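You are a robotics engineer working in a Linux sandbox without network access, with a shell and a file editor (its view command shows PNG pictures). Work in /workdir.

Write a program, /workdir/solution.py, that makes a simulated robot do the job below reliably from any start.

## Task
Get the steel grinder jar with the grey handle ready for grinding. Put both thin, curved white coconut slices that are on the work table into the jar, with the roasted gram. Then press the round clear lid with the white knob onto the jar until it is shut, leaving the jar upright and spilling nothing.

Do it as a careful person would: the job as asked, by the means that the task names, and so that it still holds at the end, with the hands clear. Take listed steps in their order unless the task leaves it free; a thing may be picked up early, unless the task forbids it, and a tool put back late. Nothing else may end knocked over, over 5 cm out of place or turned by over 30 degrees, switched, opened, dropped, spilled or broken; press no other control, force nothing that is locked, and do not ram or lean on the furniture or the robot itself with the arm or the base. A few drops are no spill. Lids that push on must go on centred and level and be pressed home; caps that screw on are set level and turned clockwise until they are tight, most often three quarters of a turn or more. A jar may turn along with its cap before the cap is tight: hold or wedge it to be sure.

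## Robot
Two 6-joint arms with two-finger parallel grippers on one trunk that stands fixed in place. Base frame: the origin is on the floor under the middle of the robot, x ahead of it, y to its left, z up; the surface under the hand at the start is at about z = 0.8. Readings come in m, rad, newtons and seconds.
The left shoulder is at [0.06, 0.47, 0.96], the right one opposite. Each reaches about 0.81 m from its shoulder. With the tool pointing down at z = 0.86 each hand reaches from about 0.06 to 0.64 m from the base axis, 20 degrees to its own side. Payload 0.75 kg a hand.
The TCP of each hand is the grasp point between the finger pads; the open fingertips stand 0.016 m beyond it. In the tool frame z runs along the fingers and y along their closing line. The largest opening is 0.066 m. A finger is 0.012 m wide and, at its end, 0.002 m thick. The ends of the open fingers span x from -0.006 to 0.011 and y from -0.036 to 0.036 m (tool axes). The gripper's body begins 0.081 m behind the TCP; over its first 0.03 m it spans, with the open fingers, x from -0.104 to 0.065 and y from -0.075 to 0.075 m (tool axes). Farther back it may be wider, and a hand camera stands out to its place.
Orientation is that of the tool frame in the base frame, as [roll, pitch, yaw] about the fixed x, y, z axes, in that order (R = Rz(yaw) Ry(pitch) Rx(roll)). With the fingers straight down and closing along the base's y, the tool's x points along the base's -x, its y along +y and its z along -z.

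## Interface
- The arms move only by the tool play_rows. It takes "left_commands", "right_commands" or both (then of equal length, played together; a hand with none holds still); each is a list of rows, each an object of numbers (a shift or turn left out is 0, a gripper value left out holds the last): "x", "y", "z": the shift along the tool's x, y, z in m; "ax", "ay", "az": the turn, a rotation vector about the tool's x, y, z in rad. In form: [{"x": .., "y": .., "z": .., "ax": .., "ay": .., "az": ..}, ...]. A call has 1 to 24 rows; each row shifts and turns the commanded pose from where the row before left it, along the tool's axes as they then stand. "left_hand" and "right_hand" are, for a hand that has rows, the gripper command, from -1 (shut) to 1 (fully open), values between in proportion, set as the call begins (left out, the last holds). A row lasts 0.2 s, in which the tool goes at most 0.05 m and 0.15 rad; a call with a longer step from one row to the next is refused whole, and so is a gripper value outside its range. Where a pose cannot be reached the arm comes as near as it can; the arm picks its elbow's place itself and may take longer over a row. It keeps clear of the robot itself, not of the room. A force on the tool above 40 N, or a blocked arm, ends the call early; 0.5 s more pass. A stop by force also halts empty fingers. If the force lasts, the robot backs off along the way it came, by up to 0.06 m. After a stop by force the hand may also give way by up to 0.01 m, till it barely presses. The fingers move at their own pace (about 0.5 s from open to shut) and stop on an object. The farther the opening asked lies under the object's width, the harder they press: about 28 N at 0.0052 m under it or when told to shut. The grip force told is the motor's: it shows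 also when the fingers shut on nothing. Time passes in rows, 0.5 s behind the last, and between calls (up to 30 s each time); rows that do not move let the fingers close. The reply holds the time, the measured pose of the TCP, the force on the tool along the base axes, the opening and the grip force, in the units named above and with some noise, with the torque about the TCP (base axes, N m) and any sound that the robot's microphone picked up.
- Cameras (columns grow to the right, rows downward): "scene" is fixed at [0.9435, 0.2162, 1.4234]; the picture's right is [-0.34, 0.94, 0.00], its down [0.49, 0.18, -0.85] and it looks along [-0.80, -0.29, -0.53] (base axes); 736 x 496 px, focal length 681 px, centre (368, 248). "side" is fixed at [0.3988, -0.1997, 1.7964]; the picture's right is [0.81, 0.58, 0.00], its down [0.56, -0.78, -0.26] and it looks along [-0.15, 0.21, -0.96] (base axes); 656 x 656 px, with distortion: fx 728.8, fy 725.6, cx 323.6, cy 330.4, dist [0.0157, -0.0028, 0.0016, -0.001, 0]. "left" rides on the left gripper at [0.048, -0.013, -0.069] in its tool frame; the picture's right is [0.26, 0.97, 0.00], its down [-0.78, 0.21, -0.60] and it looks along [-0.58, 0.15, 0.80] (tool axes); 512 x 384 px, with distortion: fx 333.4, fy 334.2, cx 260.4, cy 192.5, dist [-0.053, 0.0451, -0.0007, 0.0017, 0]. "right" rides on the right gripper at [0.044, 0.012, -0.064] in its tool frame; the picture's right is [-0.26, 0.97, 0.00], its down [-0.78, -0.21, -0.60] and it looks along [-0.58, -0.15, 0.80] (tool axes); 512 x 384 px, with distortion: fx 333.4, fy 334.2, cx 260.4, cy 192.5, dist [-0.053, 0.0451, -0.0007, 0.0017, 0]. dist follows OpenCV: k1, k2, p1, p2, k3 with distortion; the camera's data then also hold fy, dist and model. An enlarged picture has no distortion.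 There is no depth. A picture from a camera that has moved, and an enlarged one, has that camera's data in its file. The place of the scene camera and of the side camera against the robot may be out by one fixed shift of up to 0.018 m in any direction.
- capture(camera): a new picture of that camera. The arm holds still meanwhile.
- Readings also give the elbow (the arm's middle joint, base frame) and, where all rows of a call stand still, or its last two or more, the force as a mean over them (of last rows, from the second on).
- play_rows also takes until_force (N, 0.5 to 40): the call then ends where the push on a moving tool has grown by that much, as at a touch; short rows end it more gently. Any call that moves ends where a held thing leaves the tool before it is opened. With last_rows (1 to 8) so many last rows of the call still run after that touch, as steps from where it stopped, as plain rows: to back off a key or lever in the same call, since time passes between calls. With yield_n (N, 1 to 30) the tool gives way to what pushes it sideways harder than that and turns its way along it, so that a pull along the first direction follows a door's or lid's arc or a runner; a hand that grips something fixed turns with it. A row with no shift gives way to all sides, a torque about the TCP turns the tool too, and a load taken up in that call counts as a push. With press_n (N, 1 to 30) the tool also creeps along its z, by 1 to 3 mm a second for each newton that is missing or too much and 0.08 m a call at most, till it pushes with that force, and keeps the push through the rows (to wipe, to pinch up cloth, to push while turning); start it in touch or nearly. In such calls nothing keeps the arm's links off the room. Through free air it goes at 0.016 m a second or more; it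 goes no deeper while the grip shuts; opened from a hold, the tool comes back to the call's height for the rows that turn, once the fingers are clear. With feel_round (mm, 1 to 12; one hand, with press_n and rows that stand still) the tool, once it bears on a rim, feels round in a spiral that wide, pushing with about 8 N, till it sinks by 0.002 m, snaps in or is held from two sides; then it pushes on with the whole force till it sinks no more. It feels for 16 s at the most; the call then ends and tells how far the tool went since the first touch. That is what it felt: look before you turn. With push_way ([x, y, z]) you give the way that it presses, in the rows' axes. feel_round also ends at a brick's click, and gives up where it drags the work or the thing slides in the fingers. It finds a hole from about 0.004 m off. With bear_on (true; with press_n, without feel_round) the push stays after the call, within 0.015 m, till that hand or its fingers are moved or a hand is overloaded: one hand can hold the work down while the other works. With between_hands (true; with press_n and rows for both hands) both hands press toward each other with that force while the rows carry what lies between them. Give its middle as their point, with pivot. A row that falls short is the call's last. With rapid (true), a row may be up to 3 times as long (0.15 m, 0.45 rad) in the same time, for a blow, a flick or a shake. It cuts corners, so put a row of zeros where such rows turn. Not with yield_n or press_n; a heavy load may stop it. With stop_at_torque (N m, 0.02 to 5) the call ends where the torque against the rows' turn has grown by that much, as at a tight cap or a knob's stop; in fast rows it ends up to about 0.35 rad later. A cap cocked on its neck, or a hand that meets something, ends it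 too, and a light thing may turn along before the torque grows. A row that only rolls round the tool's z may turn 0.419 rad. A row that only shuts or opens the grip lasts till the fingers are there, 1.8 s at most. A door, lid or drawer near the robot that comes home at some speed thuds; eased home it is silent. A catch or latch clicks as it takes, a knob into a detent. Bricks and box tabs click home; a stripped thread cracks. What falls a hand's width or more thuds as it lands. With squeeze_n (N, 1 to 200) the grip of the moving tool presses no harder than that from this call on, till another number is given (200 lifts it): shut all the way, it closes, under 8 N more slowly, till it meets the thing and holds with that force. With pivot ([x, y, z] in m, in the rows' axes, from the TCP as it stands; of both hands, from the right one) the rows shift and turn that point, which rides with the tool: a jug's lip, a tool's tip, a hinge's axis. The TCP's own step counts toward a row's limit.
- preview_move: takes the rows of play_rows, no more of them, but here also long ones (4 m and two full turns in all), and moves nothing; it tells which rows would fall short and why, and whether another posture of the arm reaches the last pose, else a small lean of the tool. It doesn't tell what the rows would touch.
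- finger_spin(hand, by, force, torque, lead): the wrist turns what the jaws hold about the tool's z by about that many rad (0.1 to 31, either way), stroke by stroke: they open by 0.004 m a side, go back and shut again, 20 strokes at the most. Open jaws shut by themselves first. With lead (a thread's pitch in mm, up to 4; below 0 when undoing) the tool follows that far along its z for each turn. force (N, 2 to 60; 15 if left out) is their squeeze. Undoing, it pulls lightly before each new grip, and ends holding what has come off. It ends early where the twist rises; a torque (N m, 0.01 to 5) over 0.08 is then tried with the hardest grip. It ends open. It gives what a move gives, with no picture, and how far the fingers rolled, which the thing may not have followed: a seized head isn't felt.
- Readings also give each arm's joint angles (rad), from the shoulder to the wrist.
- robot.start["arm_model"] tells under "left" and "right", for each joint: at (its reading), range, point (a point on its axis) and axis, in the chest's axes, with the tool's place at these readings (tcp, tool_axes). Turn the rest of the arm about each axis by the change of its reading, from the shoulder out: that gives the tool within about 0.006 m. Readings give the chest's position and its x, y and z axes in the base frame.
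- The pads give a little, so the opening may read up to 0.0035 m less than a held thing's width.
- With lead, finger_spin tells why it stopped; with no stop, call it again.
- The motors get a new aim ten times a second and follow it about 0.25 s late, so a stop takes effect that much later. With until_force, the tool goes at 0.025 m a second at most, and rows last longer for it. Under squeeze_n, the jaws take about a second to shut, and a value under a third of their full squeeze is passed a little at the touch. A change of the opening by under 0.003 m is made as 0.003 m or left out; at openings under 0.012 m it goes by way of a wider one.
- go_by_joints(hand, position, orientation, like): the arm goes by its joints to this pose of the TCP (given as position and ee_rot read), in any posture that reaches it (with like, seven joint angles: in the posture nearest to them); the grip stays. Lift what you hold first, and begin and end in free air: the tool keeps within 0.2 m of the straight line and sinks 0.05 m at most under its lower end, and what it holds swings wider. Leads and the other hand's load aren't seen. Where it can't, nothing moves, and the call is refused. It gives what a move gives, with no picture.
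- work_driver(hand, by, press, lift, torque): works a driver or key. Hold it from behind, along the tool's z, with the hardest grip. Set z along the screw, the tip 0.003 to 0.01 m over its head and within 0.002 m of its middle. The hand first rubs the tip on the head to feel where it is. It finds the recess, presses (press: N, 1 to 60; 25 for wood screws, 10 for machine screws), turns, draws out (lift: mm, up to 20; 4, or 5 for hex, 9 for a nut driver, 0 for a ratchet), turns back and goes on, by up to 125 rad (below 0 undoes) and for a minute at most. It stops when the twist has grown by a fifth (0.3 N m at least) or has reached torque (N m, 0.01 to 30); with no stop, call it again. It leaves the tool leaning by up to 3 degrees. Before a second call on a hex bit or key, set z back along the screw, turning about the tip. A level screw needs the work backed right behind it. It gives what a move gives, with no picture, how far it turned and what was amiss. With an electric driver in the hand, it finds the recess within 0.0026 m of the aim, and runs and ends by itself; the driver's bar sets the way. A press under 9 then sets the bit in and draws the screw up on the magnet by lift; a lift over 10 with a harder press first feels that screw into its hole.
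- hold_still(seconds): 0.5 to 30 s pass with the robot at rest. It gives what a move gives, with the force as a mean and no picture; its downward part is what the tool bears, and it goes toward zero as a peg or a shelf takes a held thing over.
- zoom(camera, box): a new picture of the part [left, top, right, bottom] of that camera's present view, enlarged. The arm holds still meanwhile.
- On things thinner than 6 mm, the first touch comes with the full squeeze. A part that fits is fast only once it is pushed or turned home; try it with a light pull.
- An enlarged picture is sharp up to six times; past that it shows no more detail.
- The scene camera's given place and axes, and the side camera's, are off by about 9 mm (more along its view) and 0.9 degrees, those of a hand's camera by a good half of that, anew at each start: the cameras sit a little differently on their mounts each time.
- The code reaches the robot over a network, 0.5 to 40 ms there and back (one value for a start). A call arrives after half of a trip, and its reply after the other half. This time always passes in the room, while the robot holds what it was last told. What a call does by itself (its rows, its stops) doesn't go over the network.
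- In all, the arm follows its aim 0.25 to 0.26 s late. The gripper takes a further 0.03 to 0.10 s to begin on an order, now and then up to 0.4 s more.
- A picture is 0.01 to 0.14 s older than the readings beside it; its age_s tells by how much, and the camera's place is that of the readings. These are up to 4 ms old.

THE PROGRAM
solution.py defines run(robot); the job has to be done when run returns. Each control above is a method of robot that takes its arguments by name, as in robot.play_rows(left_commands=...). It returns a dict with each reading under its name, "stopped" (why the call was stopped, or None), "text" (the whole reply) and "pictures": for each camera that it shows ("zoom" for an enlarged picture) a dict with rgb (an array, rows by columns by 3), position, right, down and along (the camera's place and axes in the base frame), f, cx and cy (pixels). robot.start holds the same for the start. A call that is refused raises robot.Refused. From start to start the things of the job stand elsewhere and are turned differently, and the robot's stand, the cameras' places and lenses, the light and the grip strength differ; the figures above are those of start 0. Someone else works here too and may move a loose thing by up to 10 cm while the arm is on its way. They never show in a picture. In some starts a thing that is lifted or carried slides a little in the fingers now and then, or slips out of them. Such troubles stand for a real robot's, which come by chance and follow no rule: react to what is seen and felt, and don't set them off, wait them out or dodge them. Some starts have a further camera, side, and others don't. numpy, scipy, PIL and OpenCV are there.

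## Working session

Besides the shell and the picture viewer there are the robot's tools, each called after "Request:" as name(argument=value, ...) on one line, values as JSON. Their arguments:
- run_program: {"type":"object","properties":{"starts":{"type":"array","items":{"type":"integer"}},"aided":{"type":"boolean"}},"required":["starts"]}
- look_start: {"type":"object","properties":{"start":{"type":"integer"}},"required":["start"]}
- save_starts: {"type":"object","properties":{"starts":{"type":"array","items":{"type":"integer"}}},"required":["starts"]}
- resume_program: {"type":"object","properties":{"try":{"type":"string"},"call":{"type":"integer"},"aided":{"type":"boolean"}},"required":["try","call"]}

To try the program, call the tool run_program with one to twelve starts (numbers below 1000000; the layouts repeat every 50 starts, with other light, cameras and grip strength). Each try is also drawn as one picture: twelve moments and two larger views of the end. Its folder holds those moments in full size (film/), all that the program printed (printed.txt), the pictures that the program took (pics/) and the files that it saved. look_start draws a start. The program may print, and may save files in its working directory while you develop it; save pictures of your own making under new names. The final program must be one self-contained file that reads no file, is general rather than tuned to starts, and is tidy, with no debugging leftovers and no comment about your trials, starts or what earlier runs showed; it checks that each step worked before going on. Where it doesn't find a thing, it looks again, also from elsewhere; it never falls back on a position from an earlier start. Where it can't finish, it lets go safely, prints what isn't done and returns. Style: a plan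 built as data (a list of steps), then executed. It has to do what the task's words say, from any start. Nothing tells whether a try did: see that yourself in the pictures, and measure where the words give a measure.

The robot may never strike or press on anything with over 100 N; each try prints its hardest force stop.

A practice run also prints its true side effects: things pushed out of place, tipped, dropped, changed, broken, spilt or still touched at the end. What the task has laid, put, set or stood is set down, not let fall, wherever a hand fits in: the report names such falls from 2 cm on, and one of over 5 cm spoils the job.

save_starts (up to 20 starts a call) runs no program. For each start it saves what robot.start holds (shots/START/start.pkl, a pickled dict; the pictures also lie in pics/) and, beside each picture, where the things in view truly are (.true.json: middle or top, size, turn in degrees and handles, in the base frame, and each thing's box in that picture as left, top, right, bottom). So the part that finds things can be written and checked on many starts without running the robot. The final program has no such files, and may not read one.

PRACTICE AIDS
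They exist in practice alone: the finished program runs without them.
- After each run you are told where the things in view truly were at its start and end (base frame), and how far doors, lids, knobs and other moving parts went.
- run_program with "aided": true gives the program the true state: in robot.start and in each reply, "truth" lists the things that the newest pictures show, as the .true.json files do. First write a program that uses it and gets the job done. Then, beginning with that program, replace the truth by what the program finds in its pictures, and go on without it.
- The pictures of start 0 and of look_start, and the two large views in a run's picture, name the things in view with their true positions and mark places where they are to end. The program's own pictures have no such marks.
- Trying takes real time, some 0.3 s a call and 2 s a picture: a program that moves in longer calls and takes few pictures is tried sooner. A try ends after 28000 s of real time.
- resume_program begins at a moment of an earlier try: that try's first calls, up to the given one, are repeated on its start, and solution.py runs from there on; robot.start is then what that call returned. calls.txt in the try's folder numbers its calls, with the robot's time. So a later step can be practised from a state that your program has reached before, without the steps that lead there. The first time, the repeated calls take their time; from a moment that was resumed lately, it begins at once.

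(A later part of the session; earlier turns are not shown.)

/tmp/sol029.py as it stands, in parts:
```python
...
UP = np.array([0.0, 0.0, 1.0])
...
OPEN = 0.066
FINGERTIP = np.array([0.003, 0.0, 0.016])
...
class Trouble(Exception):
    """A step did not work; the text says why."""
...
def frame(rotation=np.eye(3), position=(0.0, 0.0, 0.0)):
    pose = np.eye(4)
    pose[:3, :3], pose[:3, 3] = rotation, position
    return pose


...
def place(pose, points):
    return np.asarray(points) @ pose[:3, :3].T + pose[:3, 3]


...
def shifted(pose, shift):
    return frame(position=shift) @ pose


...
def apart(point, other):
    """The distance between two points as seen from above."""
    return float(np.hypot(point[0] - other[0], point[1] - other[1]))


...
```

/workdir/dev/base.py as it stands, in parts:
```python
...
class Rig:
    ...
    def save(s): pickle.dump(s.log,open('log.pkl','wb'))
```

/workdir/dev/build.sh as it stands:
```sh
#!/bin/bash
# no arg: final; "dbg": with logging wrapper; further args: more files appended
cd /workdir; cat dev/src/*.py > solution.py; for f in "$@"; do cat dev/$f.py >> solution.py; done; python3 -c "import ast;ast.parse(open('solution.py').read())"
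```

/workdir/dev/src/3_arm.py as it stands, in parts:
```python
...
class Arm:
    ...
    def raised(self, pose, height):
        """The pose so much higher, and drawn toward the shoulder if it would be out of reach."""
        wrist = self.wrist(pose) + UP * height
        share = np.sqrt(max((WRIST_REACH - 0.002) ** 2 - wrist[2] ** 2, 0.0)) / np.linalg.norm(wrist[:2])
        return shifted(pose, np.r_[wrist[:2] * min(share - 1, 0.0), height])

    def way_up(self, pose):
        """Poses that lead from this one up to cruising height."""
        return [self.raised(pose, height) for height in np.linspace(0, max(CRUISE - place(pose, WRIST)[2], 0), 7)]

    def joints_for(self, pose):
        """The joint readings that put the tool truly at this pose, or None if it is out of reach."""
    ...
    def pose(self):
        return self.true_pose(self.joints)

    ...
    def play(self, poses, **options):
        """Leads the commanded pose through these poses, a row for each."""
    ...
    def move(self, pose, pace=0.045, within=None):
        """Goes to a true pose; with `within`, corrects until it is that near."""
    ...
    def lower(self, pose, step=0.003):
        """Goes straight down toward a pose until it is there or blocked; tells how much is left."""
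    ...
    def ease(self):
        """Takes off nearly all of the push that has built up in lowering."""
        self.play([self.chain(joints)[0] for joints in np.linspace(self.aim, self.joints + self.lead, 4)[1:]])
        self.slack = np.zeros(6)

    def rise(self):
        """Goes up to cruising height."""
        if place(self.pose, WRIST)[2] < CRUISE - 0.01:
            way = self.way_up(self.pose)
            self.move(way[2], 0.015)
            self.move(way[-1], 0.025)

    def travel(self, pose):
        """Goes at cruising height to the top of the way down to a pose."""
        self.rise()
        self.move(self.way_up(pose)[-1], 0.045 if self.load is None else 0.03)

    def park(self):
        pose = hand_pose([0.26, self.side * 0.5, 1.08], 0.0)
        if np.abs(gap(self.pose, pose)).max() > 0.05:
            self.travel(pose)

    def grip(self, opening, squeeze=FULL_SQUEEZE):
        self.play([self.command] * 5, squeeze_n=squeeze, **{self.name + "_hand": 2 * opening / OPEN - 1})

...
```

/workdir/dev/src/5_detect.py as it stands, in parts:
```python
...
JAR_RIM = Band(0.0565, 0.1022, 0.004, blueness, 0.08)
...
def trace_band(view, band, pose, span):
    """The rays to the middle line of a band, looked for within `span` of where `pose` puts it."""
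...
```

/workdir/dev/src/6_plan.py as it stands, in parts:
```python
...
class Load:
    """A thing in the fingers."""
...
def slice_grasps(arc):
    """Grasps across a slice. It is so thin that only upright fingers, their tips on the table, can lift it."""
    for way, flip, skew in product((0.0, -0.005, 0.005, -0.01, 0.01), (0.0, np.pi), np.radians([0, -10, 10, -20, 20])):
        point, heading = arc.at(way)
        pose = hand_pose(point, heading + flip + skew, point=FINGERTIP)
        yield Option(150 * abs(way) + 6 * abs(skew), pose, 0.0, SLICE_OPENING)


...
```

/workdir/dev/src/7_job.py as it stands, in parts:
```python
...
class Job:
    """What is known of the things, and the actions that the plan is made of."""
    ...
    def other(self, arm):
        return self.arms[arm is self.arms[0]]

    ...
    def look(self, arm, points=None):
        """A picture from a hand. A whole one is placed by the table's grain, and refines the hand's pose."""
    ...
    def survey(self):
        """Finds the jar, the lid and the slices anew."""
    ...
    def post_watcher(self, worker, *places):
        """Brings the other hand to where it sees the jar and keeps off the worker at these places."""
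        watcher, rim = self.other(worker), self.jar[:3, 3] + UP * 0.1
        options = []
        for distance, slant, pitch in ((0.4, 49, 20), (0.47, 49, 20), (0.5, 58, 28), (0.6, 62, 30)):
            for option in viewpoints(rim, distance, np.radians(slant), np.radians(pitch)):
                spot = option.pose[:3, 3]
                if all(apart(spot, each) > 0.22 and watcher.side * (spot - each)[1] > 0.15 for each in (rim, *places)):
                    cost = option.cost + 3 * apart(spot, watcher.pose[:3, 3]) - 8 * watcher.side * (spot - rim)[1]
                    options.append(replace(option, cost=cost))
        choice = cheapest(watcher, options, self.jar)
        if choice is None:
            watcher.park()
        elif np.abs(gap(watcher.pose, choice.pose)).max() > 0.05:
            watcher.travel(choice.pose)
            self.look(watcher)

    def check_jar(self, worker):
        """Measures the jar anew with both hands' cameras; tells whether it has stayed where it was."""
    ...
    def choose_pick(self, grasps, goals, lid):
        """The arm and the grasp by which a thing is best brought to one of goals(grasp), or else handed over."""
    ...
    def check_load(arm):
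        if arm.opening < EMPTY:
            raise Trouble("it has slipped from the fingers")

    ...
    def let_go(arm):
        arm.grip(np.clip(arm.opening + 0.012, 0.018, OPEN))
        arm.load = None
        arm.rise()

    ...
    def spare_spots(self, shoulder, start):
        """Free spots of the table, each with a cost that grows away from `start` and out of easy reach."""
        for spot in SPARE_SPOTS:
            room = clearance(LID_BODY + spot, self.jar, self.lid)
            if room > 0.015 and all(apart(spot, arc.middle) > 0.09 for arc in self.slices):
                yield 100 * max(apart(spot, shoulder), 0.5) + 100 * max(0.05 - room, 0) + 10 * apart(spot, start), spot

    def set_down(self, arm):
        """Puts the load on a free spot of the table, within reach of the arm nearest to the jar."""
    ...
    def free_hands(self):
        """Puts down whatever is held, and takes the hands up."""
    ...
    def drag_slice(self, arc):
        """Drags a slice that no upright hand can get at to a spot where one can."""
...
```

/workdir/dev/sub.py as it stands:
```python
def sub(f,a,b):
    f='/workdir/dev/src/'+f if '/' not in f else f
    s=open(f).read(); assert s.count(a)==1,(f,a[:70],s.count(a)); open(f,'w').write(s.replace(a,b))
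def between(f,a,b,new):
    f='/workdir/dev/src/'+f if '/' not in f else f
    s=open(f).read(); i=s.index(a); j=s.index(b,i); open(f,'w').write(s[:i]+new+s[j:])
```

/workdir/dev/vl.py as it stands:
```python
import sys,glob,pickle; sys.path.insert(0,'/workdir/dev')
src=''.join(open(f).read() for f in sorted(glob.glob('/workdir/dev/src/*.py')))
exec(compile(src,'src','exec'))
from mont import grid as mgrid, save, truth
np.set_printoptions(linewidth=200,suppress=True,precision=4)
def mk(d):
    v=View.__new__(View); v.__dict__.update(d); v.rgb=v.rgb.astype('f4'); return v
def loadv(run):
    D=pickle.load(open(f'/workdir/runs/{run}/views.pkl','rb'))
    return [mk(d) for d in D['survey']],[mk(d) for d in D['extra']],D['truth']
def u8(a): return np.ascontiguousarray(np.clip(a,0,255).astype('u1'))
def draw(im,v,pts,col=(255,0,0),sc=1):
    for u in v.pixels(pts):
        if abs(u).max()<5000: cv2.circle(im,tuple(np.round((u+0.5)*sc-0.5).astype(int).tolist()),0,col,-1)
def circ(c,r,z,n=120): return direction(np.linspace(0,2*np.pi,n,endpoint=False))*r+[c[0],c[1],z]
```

```bash
cd /workdir && grep "jar spindle" runs/032_start{5,11}/log.txt; cat > /tmp/v1.py <<'E'
exec(open('/workdir/dev/vl.py').read())
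ims=[]
for run,ids,j in (('032_start11',(20,21,22,24),(.2839,.0409)),('032_start5',(19,20,21,23),(.3608,.1001))):
    _,V,T=loadv(run)
    for i in ids:
        v=V[i]; im=u8(v.rgb*(0.5+0.5*v.clear[...,None])); draw(im,v,circ(j,.0565,.9022)); ims.append(cv2.resize(im,(480,360)))
        print(run,i,len(trace_band(v,JAR_RIM,frame(position=[*j,.8]),.005)))
save(mgrid(ims,4),'/tmp/a.png') if 0 else cv2.imwrite('/tmp/a.png',np.vstack([np.hstack(ims[:4]),np.hstack(ims[4:])])[...,::-1])
E
python3 /tmp/v1.py
```

```text
runs/032_start5/log.txt:   0.0 #0       truth jar spindle [0.36  0.1   0.831] None None
runs/032_start11/log.txt:   0.0 #0       truth jar spindle [0.282 0.042 0.831] None None
032_start11 20 14
032_start11 21 0
032_start11 22 41
032_start11 24 43
032_start5 19 8
032_start5 20 0
032_start5 21 33
032_start5 23 40
```

View /tmp/a.png

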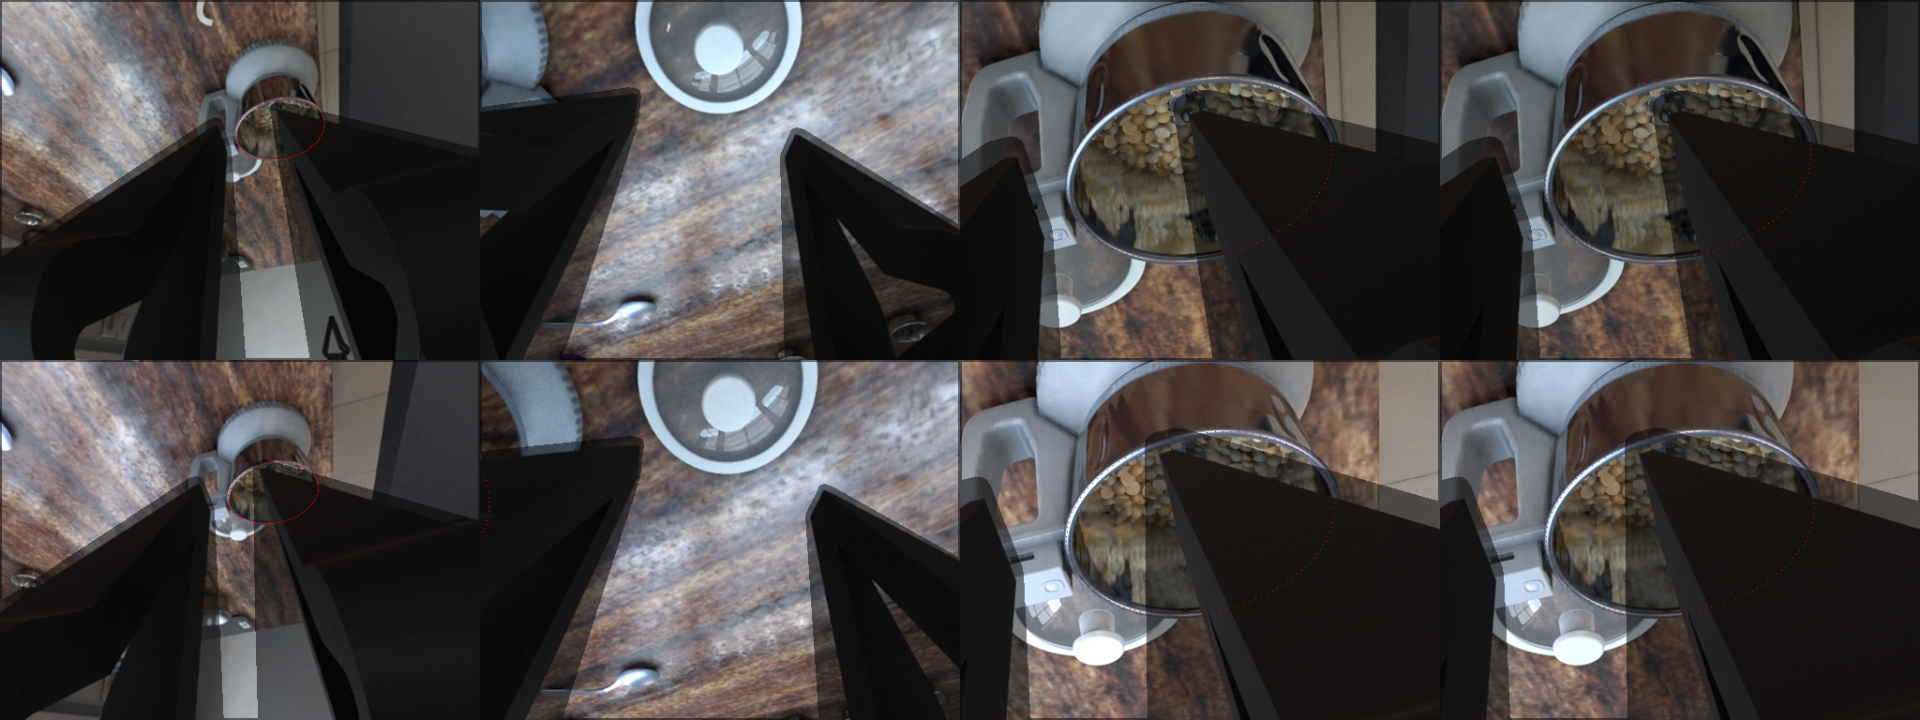

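```bash
cd /workdir
python3 - <<'E'
import sys; sys.path.insert(0,'dev')
from sub import sub
sub('dev/src/7_job.py','''            watcher.travel(choice.pose)
            self.look(watcher)
''','''            watcher.travel(choice.pose)
            watcher.grip(OPEN)
            self.look(watcher)
''')
E
cat > dev/e12.py <<'E'

import random, json
def _tr(name):
    return [v for k,v in _ST['last'].items() if k.startswith(name)][0]
_OUT=open('res.jsonl','w')
def _exp(robot):
    job=Job(robot); rnd=random.Random(int(robot.start['left_position'][0]*1e6))
    for cyc in range(5):
        try: job.free_hands(); job.survey()
        except Trouble as e: print('survey',e); continue
        if len(job.slices)<2: print('cycle',cyc,'found',len(job.slices),[(k[-5:],v[0].tolist(),v[1]) for k,v in _ST['last'].items() if k.startswith('coco')])
        while job.slices:
            arc=job.slices.pop(0); name='coconut slice0.05' if arc.radius>0.027 else 'coconut slice0.04'
            arm,g=job.choose_pick(list(slice_grasps(arc)),lambda g:(),job.lid)
            if arm is None:
                try: job.drag_slice(arc)
                except Trouble as e: print('drag',str(e)[:70])
                continue
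            sq=rnd.choice([2.5,4,6]); pace=rnd.choice([0.03,0.01])
            R=dict(n=_ST['n'],kind=name[-1],sq=sq,pace=pace,stage='approach')
            try:
                job.other(arm).park(); arm.rise(); arm.grip(g.opening); arm.travel(g.pose); way=arm.way_up(g.pose)
                arm.move(way[3],0.02); arm.move(arm.raised(g.pose,0.028),0.02); job.look(arm)
                R['left']=arm.lower(shifted(g.pose,-UP*0.002)); z=arm.pose[2,3]; arm.ease(); R['eased']=arm.pose[2,3]-z; R['fz']=arm.force[2]; R['stage']='shut'
                R['ws']=[]
                arm.grip(0.0,sq); R['ws'].append((arm.opening,arm.squeeze))
                for k in range(3):
                    if arm.opening>0.0105: arm.play([arm.command]*8); R['ws'].append((arm.opening,arm.squeeze))
                R['up']=arm.pose[2,3]-z
                if not 0.002<arm.opening<0.0115: raise Trouble('width')
                R['stage']='lift'; start=arm.pose[:3,3].copy()
                to_tool=np.linalg.inv(arm.pose); arm.load=Load(0.0,place(to_tool,place(arm.pose,FINGERTIP)-UP*0.005),place(to_tool,arc.line+UP*0.003))
                arm.move(arm.raised(arm.pose,0.014),0.012,within=0.004); job.check_load(arm)
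                R['lifted']=(arm.opening,arm.squeeze,_tr(name)[1]); R['stage']='rise'
                arm.move(arm.way_up(arm.pose)[-1],pace); job.check_load(arm); R['stage']='carry'; here=arm.pose.copy(); R['dist']=0.15
                spots=[s for c,s in job.spare_spots(arm.shoulder,start) if apart(s,arm.shoulder)<0.5 and apart(s,job.jar[:3,3])>0.17 and s[1]*arm.side>0.05]
                rnd.shuffle(spots)
                for far in (np.r_[0.30,arm.side*0.42],start[:2]):
                    Q=here.copy(); Q[:2,3]=far
                    if arm.joints_for(Q) is None: Q=here
                    a=arm.pose[:3,3].copy()
                    try: arm.move(Q,pace)
                    finally: R['dist']+=apart(a,arm.pose[:3,3])
                    job.check_load(arm)
                R['end']=(arm.opening,arm.squeeze,_tr(name)[1]); R['stage']='set'
                job.set_down(arm); R['stage']='ok'
            except Trouble as e:
                R['err']=str(e)[-90:-40]; R['z']=arm.pose[2,3]; R['at']=arm.pose[:2,3].tolist(); R['lands']=_tr(name)[0].tolist(); arm.load=None; job.let_go(arm)
            print(json.dumps(R),file=_OUT,flush=True)
    pickle.dump(None,open('x','wb'))
_run=_exp
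E
dev/build.sh dbg e12
```

```text
(no output)
```

Request:
run_program(starts=[0,3,5,6,8,9,11,12,13,18,10,14], aided=true)

```text
start 0: the program ran to its end; ended at 1189 s after 478 calls; force stops 0; side effects: coconut broken; picture: runs/033_start0/film.png
truly, at the start (base frame, m): coconut slice middle [0.488, -0.195, 0.803], turned -31.0 degrees; grinder jar middle [0.295, 0.026, 0.856], turned 11.0 degrees; coconut slice middle [0.281, -0.123, 0.803], turned 107.0 degrees; lid latch middle [0.223, 0.012, 0.904], slid to 0.0 (shut 0.0, open 0.009); jar spindle middle [0.317, 0.03, 0.831], turned to -0.0 degrees (shut 0.0, open 360.0); grinder jar lid middle [0.39, 0.2, 0.823], turned -90.0 degrees
truly, at the end (base frame, m): coconut slice middle [0.251, -0.104, 0.803], turned -8.0 degrees; grinder jar middle [0.295, 0.026, 0.856], turned 11.0 degrees; coconut slice middle [0.251, -0.125, 0.802], turned -12.0 degrees; lid latch middle [0.223, 0.012, 0.904], slid to 0.0 (shut 0.0, open 0.009); jar spindle middle [0.317, 0.03, 0.831], turned to -0.0 degrees (shut 0.0, open 360.0); grinder jar lid middle [0.39, 0.2, 0.823], turned -90.0 degrees; tablespoon middle [0.621, -0.145, 0.809], turned -101.0 degrees; steel bowl middle [0.565, 0.55, 0.828], turned -90.0 degrees
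truly, parts that move: lid latch slides from 0 (shut) to 9 (open) mm: 0 at the start, 0 to 0 on the way, 0 at the end; jar spindle turns from 0 (shut) to 360 (open) degrees: -0 at the start, -0 to -0 on the way, -0 at the end
cycle 2 found 1 [('0.052', [0.257, -0.118, 0.804], 9), ('0.043', [0.253, -0.131, 0.804], 10)]
cycle 3 found 1 [('0.052', [0.256, -0.124, 0.803], 15), ('0.043', [0.256, -0.131, 0.808], 11)]

start 3: the program ran to its end; ended at 1009 s after 415 calls; force stops 0; side effects: coconut on the floor; picture: runs/033_start3/film.png
truly, at the start (base frame, m): coconut slice middle [0.434, -0.074, 0.803], turned -121.0 degrees; grinder jar middle [0.346, 0.043, 0.856], turned -177.0 degrees; coconut slice middle [0.372, -0.153, 0.803], turned 51.0 degrees; lid latch middle [0.419, 0.046, 0.904], slid to 0.0 (shut 0.0, open 0.009); jar spindle middle [0.323, 0.042, 0.831], turned to -0.0 degrees (shut 0.0, open 360.0); grinder jar lid middle [0.44, 0.2, 0.823], turned -90.0 degrees
truly, at the end (base frame, m): coconut slice middle [0.266, -0.103, 0.803], turned 2.0 degrees; grinder jar middle [0.346, 0.043, 0.856], turned -177.0 degrees; coconut slice middle [0.397, -0.107, 0.003], turned 103.0 degrees; jar spindle middle [0.323, 0.042, 0.831], turned to -0.0 degrees (shut 0.0, open 360.0); lid latch middle [0.419, 0.046, 0.904], slid to 0.0 (shut 0.0, open 0.009); grinder jar lid middle [0.44, 0.2, 0.823], turned -90.0 degrees; steel bowl middle [0.615, 0.55, 0.828], turned -90.0 degrees; tablespoon middle [0.671, -0.145, 0.809], turned -101.0 degrees
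truly, parts that move: lid latch slides from 0 (shut) to 9 (open) mm: 0 at the start, 0 to 0 on the way, 0 at the end; jar spindle turns from 0 (shut) to 360 (open) degrees: -0 at the start, -0 to -0 on the way, -0 at the end; kitchen scale tare button slides from 0 (shut) to 2 (open) mm: -0 at the start, -0 to -0 on the way, -0 at the end
cycle 1 found 1 [('0.052', [0.421, -0.056, 0.803], 15), ('0.043', [0.397, -0.107, 0.003], 8)]
drag the fingers closed to 0 mm, with 0 N
cycle 2 found 1 [('0.052', [0.315, -0.163, 0.803], 15), ('0.043', [0.397, -0.107, 0.003], 8)]
cycle 3 found 1 [('0.052', [0.26, -0.1, 0.803], 15), ('0.043', [0.397, -0.107, 0.003], 8)]
cycle 4 found 1 [('0.052', [0.265, -0.101, 0.803], 15), ('0.043', [0.397, -0.107, 0.003], 8)]

start 5: the program did not end by itself; ended at 750 s after 307 calls; force stops 0; side effects: coconut on the floor; coconut on the floor; coconut was dropped, not set down; coconut was dropped, not set down; picture: runs/033_start5/film.png
truly, at the start (base frame, m): coconut slice middle [0.478, -0.08, 0.803], turned 108.0 degrees; grinder jar middle [0.383, 0.1, 0.856], turned 180.0 degrees; coconut slice middle [0.42, -0.163, 0.803], turned -75.0 degrees; lid latch middle [0.456, 0.1, 0.904], slid to 0.0 (shut 0.0, open 0.009); jar spindle middle [0.36, 0.1, 0.831], turned to -0.0 degrees (shut 0.0, open 360.0); grinder jar lid middle [0.44, 0.25, 0.823], turned -90.0 degrees
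truly, at the end (base frame, m): coconut slice middle [0.402, 0.042, 0.003], turned -99.0 degrees; grinder jar middle [0.383, 0.1, 0.856], turned 180.0 degrees; coconut slice middle [0.518, -0.181, 0.003], turned -179.0 degrees; jar spindle middle [0.36, 0.1, 0.831], turned to -0.0 degrees (shut 0.0, open 360.0); lid latch middle [0.456, 0.1, 0.904], slid to 0.0 (shut 0.0, open 0.009); grinder jar lid middle [0.44, 0.25, 0.823], turned -90.0 degrees; dough ball middle [0.599, -0.436, 0.816]
truly, parts that move: lid latch slides from 0 (shut) to 9 (open) mm: 0 at the start, 0 to 0 on the way, 0 at the end; jar spindle turns from 0 (shut) to 360 (open) degrees: -0 at the start, -0 to -0 on the way, -0 at the end
cycle 1 found 1 [('0.052', [0.335, -0.148, 0.803], 34), ('0.043', [0.518, -0.181, 0.003], 8)]
cycle 2 found 1 [('0.052', [0.323, -0.345, 0.803], 154), ('0.043', [0.518, -0.181, 0.003], 8)]
cycle 3 found 0 [('0.052', [0.402, 0.042, 0.003], 15), ('0.043', [0.518, -0.181, 0.003], 8)]

start 6: the program ran to its end; ended at 1101 s after 446 calls; force stops 1, the hardest at 40 N; side effects: coconut on the floor; coconut broken; coconut was dropped, not set down; coconut slice was let fall 39 cm into its place; picture: runs/033_start6/film.png
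truly, at the start (base frame, m): coconut slice middle [0.444, -0.089, 0.803], turned -71.0 degrees; grinder jar middle [0.383, 0.05, 0.856], turned 180.0 degrees; coconut slice middle [0.284, -0.122, 0.803], turned -26.0 degrees; lid latch middle [0.456, 0.049, 0.904], slid to 0.0 (shut 0.0, open 0.009); jar spindle middle [0.36, 0.05, 0.831], turned to -0.0 degrees (shut 0.0, open 360.0); grinder jar lid middle [0.44, 0.2, 0.823], turned -90.0 degrees
truly, at the end (base frame, m): coconut slice middle [0.263, 0.204, 0.803], turned -103.0 degrees; grinder jar middle [0.383, 0.05, 0.856], turned 180.0 degrees; coconut slice middle [0.226, -0.173, 0.001], turned 92.0 degrees; jar spindle middle [0.36, 0.05, 0.831], turned to -0.0 degrees (shut 0.0, open 360.0); grinder jar lid middle [0.44, 0.2, 0.823], turned -90.0 degrees; lid latch middle [0.456, 0.049, 0.904], slid to 0.0 (shut 0.0, open 0.009); dough ball middle [0.599, -0.487, 0.816]; dough ball middle [0.605, -0.41, 0.816]
truly, parts that move: lid latch slides from 0 (shut) to 9 (open) mm: 0 at the start, 0 to 0 on the way, 0 at the end; jar spindle turns from 0 (shut) to 360 (open) degrees: -0 at the start, -0 to -0 on the way, -0 at the end
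cycle 2 found 1 [('0.052', [0.366, -0.121, 0.803], 15), ('0.043', [0.226, -0.173, 0.001], 173)]
cycle 3 found 1 [('0.052', [0.363, -0.121, 0.803], 15), ('0.043', [0.226, -0.173, 0.001], 173)]
cycle 4 found 1 [('0.052', [0.263, -0.059, 0.803], 15), ('0.043', [0.226, -0.173, 0.001], 173)]

start 8: the program ran to its end; ended at 1241 s after 501 calls; force stops 0; side effects: coconut was dropped, not set down; coconut slice was let fall 11 cm into its place; picture: runs/033_start8/film.png
truly, at the start (base frame, m): coconut slice middle [0.425, -0.105, 0.803], turned -178.0 degrees; grinder jar middle [0.35, -0.005, 0.856], turned -175.0 degrees; coconut slice middle [0.513, -0.165, 0.803], turned 75.0 degrees; lid latch middle [0.423, 0.0, 0.904], slid to 0.0 (shut 0.0, open 0.009); jar spindle middle [0.327, -0.007, 0.831], turned to -0.0 degrees (shut 0.0, open 360.0); grinder jar lid middle [0.44, 0.15, 0.823], turned -90.0 degrees
truly, at the end (base frame, m): coconut slice middle [0.361, -0.188, 0.803], turned -177.0 degrees; grinder jar middle [0.35, -0.005, 0.856], turned -175.0 degrees; coconut slice middle [0.536, -0.145, 0.803], turned -168.0 degrees; lid latch middle [0.423, 0.0, 0.904], slid to 0.0 (shut 0.0, open 0.009); jar spindle middle [0.327, -0.007, 0.831], turned to -0.0 degrees (shut 0.0, open 360.0); tablespoon middle [0.671, -0.195, 0.809], turned -101.0 degrees; grinder jar lid middle [0.44, 0.15, 0.823], turned -90.0 degrees; dough ball middle [0.605, -0.46, 0.816]; steel bowl middle [0.615, 0.5, 0.828], turned -90.0 degrees
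truly, parts that move: lid latch slides from 0 (shut) to 9 (open) mm: 0 at the start, 0 to 0 on the way, 0 at the end; jar spindle turns from 0 (shut) to 360 (open) degrees: -0 at the start, -0 to -0 on the way, -0 at the end; pulse button slides from 0 (shut) to 4 (open) mm: -0 at the start, -0 to -0 on the way, -0 at the end; speed dial turns from 0 (shut) to 135 (open) degrees: 0 at the start, 0 to 0 on the way, 0 at the end

start 9: the program ran to its end; ended at 820 s after 313 calls; force stops 0; side effects: coconut on the floor; coconut was dropped, not set down; coconut slice was let fall 21 cm into its place; picture: runs/033_start9/film.png
truly, at the start (base frame, m): coconut slice middle [0.488, -0.102, 0.803], turned 47.0 degrees; grinder jar middle [0.401, 0.091, 0.856], turned 177.0 degrees; coconut slice middle [0.378, -0.19, 0.803], turned 178.0 degrees; lid latch middle [0.474, 0.086, 0.904], slid to 0.0 (shut 0.0, open 0.009); jar spindle middle [0.378, 0.092, 0.831], turned to -0.0 degrees (shut 0.0, open 360.0); grinder jar lid middle [0.44, 0.25, 0.823], turned -90.0 degrees
truly, at the end (base frame, m): coconut slice middle [0.182, -0.048, 0.049], turned -27.0 degrees; grinder jar middle [0.401, 0.091, 0.856], turned 177.0 degrees; coconut slice middle [0.371, 0.123, 0.003], turned -164.0 degrees; lid latch middle [0.474, 0.086, 0.904], slid to 0.0 (shut 0.0, open 0.009); jar spindle middle [0.378, 0.092, 0.831], turned to -0.0 degrees (shut 0.0, open 360.0); grinder jar lid middle [0.44, 0.25, 0.823], turned -90.0 degrees; tablespoon middle [0.671, -0.095, 0.809], turned -101.0 degrees
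truly, parts that move: lid latch slides from 0 (shut) to 9 (open) mm: 0 at the start, 0 to 0 on the way, 0 at the end; jar spindle turns from 0 (shut) to 360 (open) degrees: -0 at the start, -0 to -0 on the way, -0 at the end; pulse button slides from 0 (shut) to 4 (open) mm: -0 at the start, -0 to -0 on the way, -0 at the end; speed dial turns from 0 (shut) to 135 (open) degrees: 0 at the start, 0 to 0 on the way, 0 at the end
cycle 1 found 1 [('0.052', [0.182, -0.048, 0.049], 15), ('0.043', [0.378, -0.19, 0.803], 8)]
cycle 2 found 0 [('0.052', [0.182, -0.048, 0.049], 15), ('0.043', [0.371, 0.123, 0.003], 8)]
cycle 3 found 0 [('0.052', [0.182, -0.048, 0.049], 15), ('0.043', [0.371, 0.123, 0.003], 8)]
cycle 4 found 0 [('0.052', [0.182, -0.048, 0.049], 15), ('0.043', [0.371, 0.123, 0.003], 8)]

start 11: the program did not end by itself; ended at 704 s after 281 calls; force stops 0; side effects: coconut broken; picture: runs/033_start11/film.png
truly, at the start (base frame, m): coconut slice middle [0.378, -0.192, 0.803], turned 108.0 degrees; grinder jar middle [0.305, 0.043, 0.856], turned -177.0 degrees; coconut slice middle [0.351, -0.085, 0.803], turned 98.0 degrees; lid latch middle [0.378, 0.046, 0.904], slid to 0.0 (shut 0.0, open 0.009); jar spindle middle [0.282, 0.042, 0.831], turned to -0.0 degrees (shut 0.0, open 360.0); grinder jar lid middle [0.39, 0.2, 0.823], turned -90.0 degrees
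truly, at the end (base frame, m): coconut slice middle [0.253, -0.126, 0.805], turned 119.0 degrees; grinder jar middle [0.305, 0.043, 0.856], turned -177.0 degrees; coconut slice middle [0.261, -0.115, 0.802], turned 107.0 degrees; steel bowl middle [0.565, 0.55, 0.828], turned -90.0 degrees; lid latch middle [0.378, 0.046, 0.904], slid to 0.0 (shut 0.0, open 0.009); jar spindle middle [0.282, 0.042, 0.831], turned to -0.0 degrees (shut 0.0, open 360.0); grinder jar lid middle [0.39, 0.2, 0.823], turned -90.0 degrees
truly, parts that move: lid latch slides from 0 (shut) to 9 (open) mm: 0 at the start, 0 to 0 on the way, 0 at the end; jar spindle turns from 0 (shut) to 360 (open) degrees: -0 at the start, -0 to -0 on the way, -0 at the end; pulse button slides from 0 (shut) to 4 (open) mm: -0 at the start, -0 to -0 on the way, -0 at the end; speed dial turns from 0 (shut) to 135 (open) degrees: 0 at the start, 0 to 0 on the way, 0 at the end; drive coupler turns from 0 (shut) to 360 (open) degrees: -0 at the start, -0 to -0 on the way, -0 at the end
cycle 1 found 0 [('0.052', [0.253, -0.126, 0.805], 60), ('0.043', [0.261, -0.115, 0.802], 3)]
cycle 2 found 0 [('0.052', [0.253, -0.126, 0.805], 60), ('0.043', [0.261, -0.115, 0.802], 3)]
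cycle 3 found 0 [('0.052', [0.253, -0.126, 0.805], 60), ('0.043', [0.261, -0.115, 0.802], 3)]

start 12: the program ran to its end; ended at 1162 s after 451 calls; force stops 0; side effects: coconut broken; picture: runs/033_start12/film.png
truly, at the start (base frame, m): coconut slice middle [0.45, -0.175, 0.803], turned 77.0 degrees; grinder jar middle [0.457, 0.073, 0.856], turned -166.0 degrees; coconut slice middle [0.33, -0.119, 0.803], turned -86.0 degrees; lid latch middle [0.528, 0.09, 0.904], slid to 0.0 (shut 0.0, open 0.009); grinder jar lid middle [0.39, 0.25, 0.823], turned -90.0 degrees; jar spindle middle [0.435, 0.068, 0.831], turned to -0.0 degrees (shut 0.0, open 360.0)
truly, at the end (base frame, m): coconut slice middle [0.268, 0.025, 0.803], turned 100.0 degrees; grinder jar middle [0.457, 0.073, 0.856], turned -166.0 degrees; coconut slice middle [0.251, 0.017, 0.802], turned -102.0 degrees; jar spindle middle [0.435, 0.068, 0.831], turned to -0.0 degrees (shut 0.0, open 360.0); lid latch middle [0.528, 0.09, 0.904], slid to 0.0 (shut 0.0, open 0.009); grinder jar lid middle [0.39, 0.25, 0.823], turned -90.0 degrees; steel bowl middle [0.565, 0.6, 0.828], turned -90.0 degrees; tablespoon middle [0.621, -0.095, 0.809], turned -101.0 degrees; kitchen scale tare button middle [0.517, 0.755, 0.819], slid to -0.0 (shut 0.0, open 0.002)
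truly, parts that move: lid latch slides from 0 (shut) to 9 (open) mm: 0 at the start, 0 to 0 on the way, 0 at the end; jar spindle turns from 0 (shut) to 360 (open) degrees: -0 at the start, -0 to -0 on the way, -0 at the end; kitchen scale tare button slides from 0 (shut) to 2 (open) mm: -0 at the start, -0 to -0 on the way, -0 at the end
cycle 1 found 1 [('0.052', [0.255, 0.022, 0.806], 50), ('0.043', [0.253, 0.024, 0.803], 8)]
cycle 2 found 1 [('0.052', [0.254, 0.02, 0.807], 32), ('0.043', [0.253, 0.022, 0.802], 0)]
cycle 3 found 1 [('0.052', [0.266, 0.028, 0.803], 167), ('0.043', [0.249, 0.021, 0.803], 2)]
cycle 4 found 1 [('0.052', [0.263, 0.031, 0.804], 175), ('0.043', [0.253, 0.023, 0.802], 0)]

start 13: the program ran to its end; ended at 1318 s after 533 calls; force stops 0; side effects: coconut was dropped, not set down; coconut slice was let fall 12 cm into its place; picture: runs/033_start13/film.png
truly, at the start (base frame, m): coconut slice middle [0.399, -0.2, 0.803], turned -19.0 degrees; grinder jar middle [0.345, 0.03, 0.856], turned 176.0 degrees; coconut slice middle [0.458, -0.082, 0.803], turned 77.0 degrees; lid latch middle [0.418, 0.025, 0.904], slid to 0.0 (shut 0.0, open 0.009); jar spindle middle [0.322, 0.032, 0.831], turned to -0.0 degrees (shut 0.0, open 360.0); grinder jar lid middle [0.39, 0.2, 0.823], turned -90.0 degrees; tablespoon middle [0.621, -0.145, 0.809], turned -101.0 degrees; dough ball middle [0.555, -0.41, 0.816]
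truly, at the end (base frame, m): coconut slice middle [0.261, -0.126, 0.803], turned 27.0 degrees; grinder jar middle [0.345, 0.03, 0.856], turned 176.0 degrees; coconut slice middle [0.358, -0.131, 0.801], turned 10.0 degrees; lid latch middle [0.418, 0.025, 0.904], slid to 0.0 (shut 0.0, open 0.009); jar spindle middle [0.322, 0.032, 0.831], turned to -0.0 degrees (shut 0.0, open 360.0); grinder jar lid middle [0.39, 0.2, 0.823], turned -90.0 degrees; tablespoon middle [0.621, -0.145, 0.809], turned -101.0 degrees; steel bowl middle [0.565, 0.55, 0.828], turned -90.0 degrees; kitchen scale tare button middle [0.517, 0.706, 0.819], slid to -0.0 (shut 0.0, open 0.002)
truly, parts that move: lid latch slides from 0 (shut) to 9 (open) mm: 0 at the start, 0 to 0 on the way, 0 at the end; jar spindle turns from 0 (shut) to 360 (open) degrees: -0 at the start, -0 to -0 on the way, -0 at the end; kitchen scale tare button slides from 0 (shut) to 2 (open) mm: -0 at the start, -0 to -0 on the way, -0 at the end

start 18: the program ran to its end; ended at 805 s after 303 calls; force stops 0; side effects: none; picture: runs/033_start18/film.png
truly, at the start (base frame, m): coconut slice middle [0.344, -0.224, 0.803], turned -73.0 degrees; grinder jar middle [0.349, 0.05, 0.856], turned 178.0 degrees; coconut slice middle [0.345, -0.146, 0.803], turned 42.0 degrees; lid latch middle [0.422, 0.046, 0.904], slid to 0.0 (shut 0.0, open 0.009); jar spindle middle [0.326, 0.051, 0.831], turned to -0.0 degrees (shut 0.0, open 360.0); grinder jar lid middle [0.39, 0.2, 0.823], turned -90.0 degrees
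truly, at the end (base frame, m): coconut slice middle [0.25, -0.102, 0.805], turned -58.0 degrees; grinder jar middle [0.349, 0.05, 0.856], turned 178.0 degrees; coconut slice middle [0.25, -0.109, 0.803], turned 36.0 degrees; lid latch middle [0.422, 0.046, 0.904], slid to 0.0 (shut 0.0, open 0.009); jar spindle middle [0.326, 0.051, 0.831], turned to -0.0 degrees (shut 0.0, open 360.0); grinder jar lid middle [0.39, 0.2, 0.823], turned -90.0 degrees; tablespoon middle [0.621, -0.145, 0.809], turned -101.0 degrees
truly, parts that move: lid latch slides from 0 (shut) to 9 (open) mm: 0 at the start, 0 to 0 on the way, 0 at the end; jar spindle turns from 0 (shut) to 360 (open) degrees: -0 at the start, -0 to -0 on the way, -0 at the end; pulse button slides from 0 (shut) to 4 (open) mm: -0 at the start, -0 to -0 on the way, -0 at the end; speed dial turns from 0 (shut) to 135 (open) degrees: 0 at the start, 0 to 0 on the way, 0 at the end; kitchen scale tare button slides from 0 (shut) to 2 (open) mm: -0 at the start, -0 to -0 on the way, -0 at the end; drive coupler turns from 0 (shut) to 360 (open) degrees: -0 at the start, -0 to -0 on the way, -0 at the end
cycle 1 found 0 [('0.052', [0.25, -0.102, 0.805], 68), ('0.043', [0.25, -0.109, 0.803], 7)]
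cycle 2 found 0 [('0.052', [0.25, -0.102, 0.805], 68), ('0.043', [0.25, -0.109, 0.803], 7)]
cycle 3 found 0 [('0.052', [0.25, -0.102, 0.805], 68), ('0.043', [0.25, -0.109, 0.803], 7)]
cycle 4 found 0 [('0.052', [0.25, -0.102, 0.805], 68), ('0.043', [0.25, -0.109, 0.803], 7)]

start 10: the program ran to its end; ended at 1563 s after 575 calls; force stops 0; side effects: none; picture: runs/033_start10/film.png
truly, at the start (base frame, m): coconut slice middle [0.519, -0.123, 0.803], turned -166.0 degrees; grinder jar middle [0.333, 0.05, 0.856], turned 180.0 degrees; coconut slice middle [0.367, -0.072, 0.803], turned 58.0 degrees; lid latch middle [0.406, 0.049, 0.904], slid to 0.0 (shut 0.0, open 0.009); jar spindle middle [0.31, 0.05, 0.831], turned to -0.0 degrees (shut 0.0, open 360.0); grinder jar lid middle [0.39, 0.2, 0.823], turned -90.0 degrees; dough ball middle [0.549, -0.486, 0.816]; small steel plate middle [0.575, -0.45, 0.809], turned -90.0 degrees; dough ball middle [0.555, -0.41, 0.816]
truly, at the end (base frame, m): coconut slice middle [0.267, -0.11, 0.803], turned -141.0 degrees; grinder jar middle [0.333, 0.05, 0.856], turned 180.0 degrees; coconut slice middle [0.37, -0.112, 0.802], turned 77.0 degrees; jar spindle middle [0.31, 0.05, 0.831], turned to -0.0 degrees (shut 0.0, open 360.0); lid latch middle [0.406, 0.049, 0.904], slid to 0.0 (shut 0.0, open 0.009); grinder jar lid middle [0.39, 0.2, 0.823], turned -90.0 degrees; steel bowl middle [0.565, 0.55, 0.828], turned -90.0 degrees; tablespoon middle [0.621, -0.145, 0.809], turned -101.0 degrees
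truly, parts that move: lid latch slides from 0 (shut) to 9 (open) mm: 0 at the start, 0 to 0 on the way, 0 at the end; jar spindle turns from 0 (shut) to 360 (open) degrees: -0 at the start, -0 to -0 on the way, -0 at the end; pulse button slides from 0 (shut) to 4 (open) mm: -0 at the start, -0 to -0 on the way, -0 at the end; speed dial turns from 0 (shut) to 135 (open) degrees: 0 at the start, 0 to 0 on the way, 0 at the end
drag the fingers closed to 0 mm, with 2 N
cycle 1 found 1 [('0.052', [0.266, -0.113, 0.803], 15), ('0.043', [0.374, -0.055, 0.803], 8)]
drag the right arm cannot reach [ 0.373 -0.097  0.818]

start 14: the program ran to its end; ended at 1219 s after 513 calls; force stops 0; side effects: coconut was dropped, not set down; coconut slice was let fall 15 cm into its place; coconut slice was let fall 4 cm into its place; picture: runs/033_start14/film.png
truly, at the start (base frame, m): coconut slice middle [0.465, -0.186, 0.803], turned 36.0 degrees; grinder jar middle [0.444, -0.036, 0.856], turned 128.0 degrees; coconut slice middle [0.287, -0.211, 0.803], turned -123.0 degrees; lid latch middle [0.489, -0.094, 0.904], slid to 0.0 (shut 0.0, open 0.009); jar spindle middle [0.43, -0.018, 0.831], turned to -0.0 degrees (shut 0.0, open 360.0); grinder jar lid middle [0.39, 0.2, 0.823], turned -90.0 degrees
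truly, at the end (base frame, m): coconut slice middle [0.37, -0.253, 0.803], turned 50.0 degrees; grinder jar middle [0.444, -0.036, 0.856], turned 128.0 degrees; coconut slice middle [0.3, -0.216, 0.803], turned -103.0 degrees; lid latch middle [0.489, -0.094, 0.904], slid to 0.0 (shut 0.0, open 0.009); jar spindle middle [0.43, -0.018, 0.831], turned to -0.0 degrees (shut 0.0, open 360.0); tablespoon middle [0.621, -0.145, 0.809], turned -101.0 degrees; small steel plate middle [0.575, -0.45, 0.809], turned -90.0 degrees; dough ball middle [0.549, -0.486, 0.816]; steel bowl middle [0.565, 0.55, 0.828], turned -90.0 degrees; grinder jar lid middle [0.39, 0.2, 0.823], turned -90.0 degrees; measuring cup middle [0.7, -0.32, 0.817], turned -98.0 degrees
truly, parts that move: lid latch slides from 0 (shut) to 9 (open) mm: 0 at the start, 0 to 0 on the way, 0 at the end; jar spindle turns from 0 (shut) to 360 (open) degrees: -0 at the start, -0 to -0 on the way, -0 at the end
```

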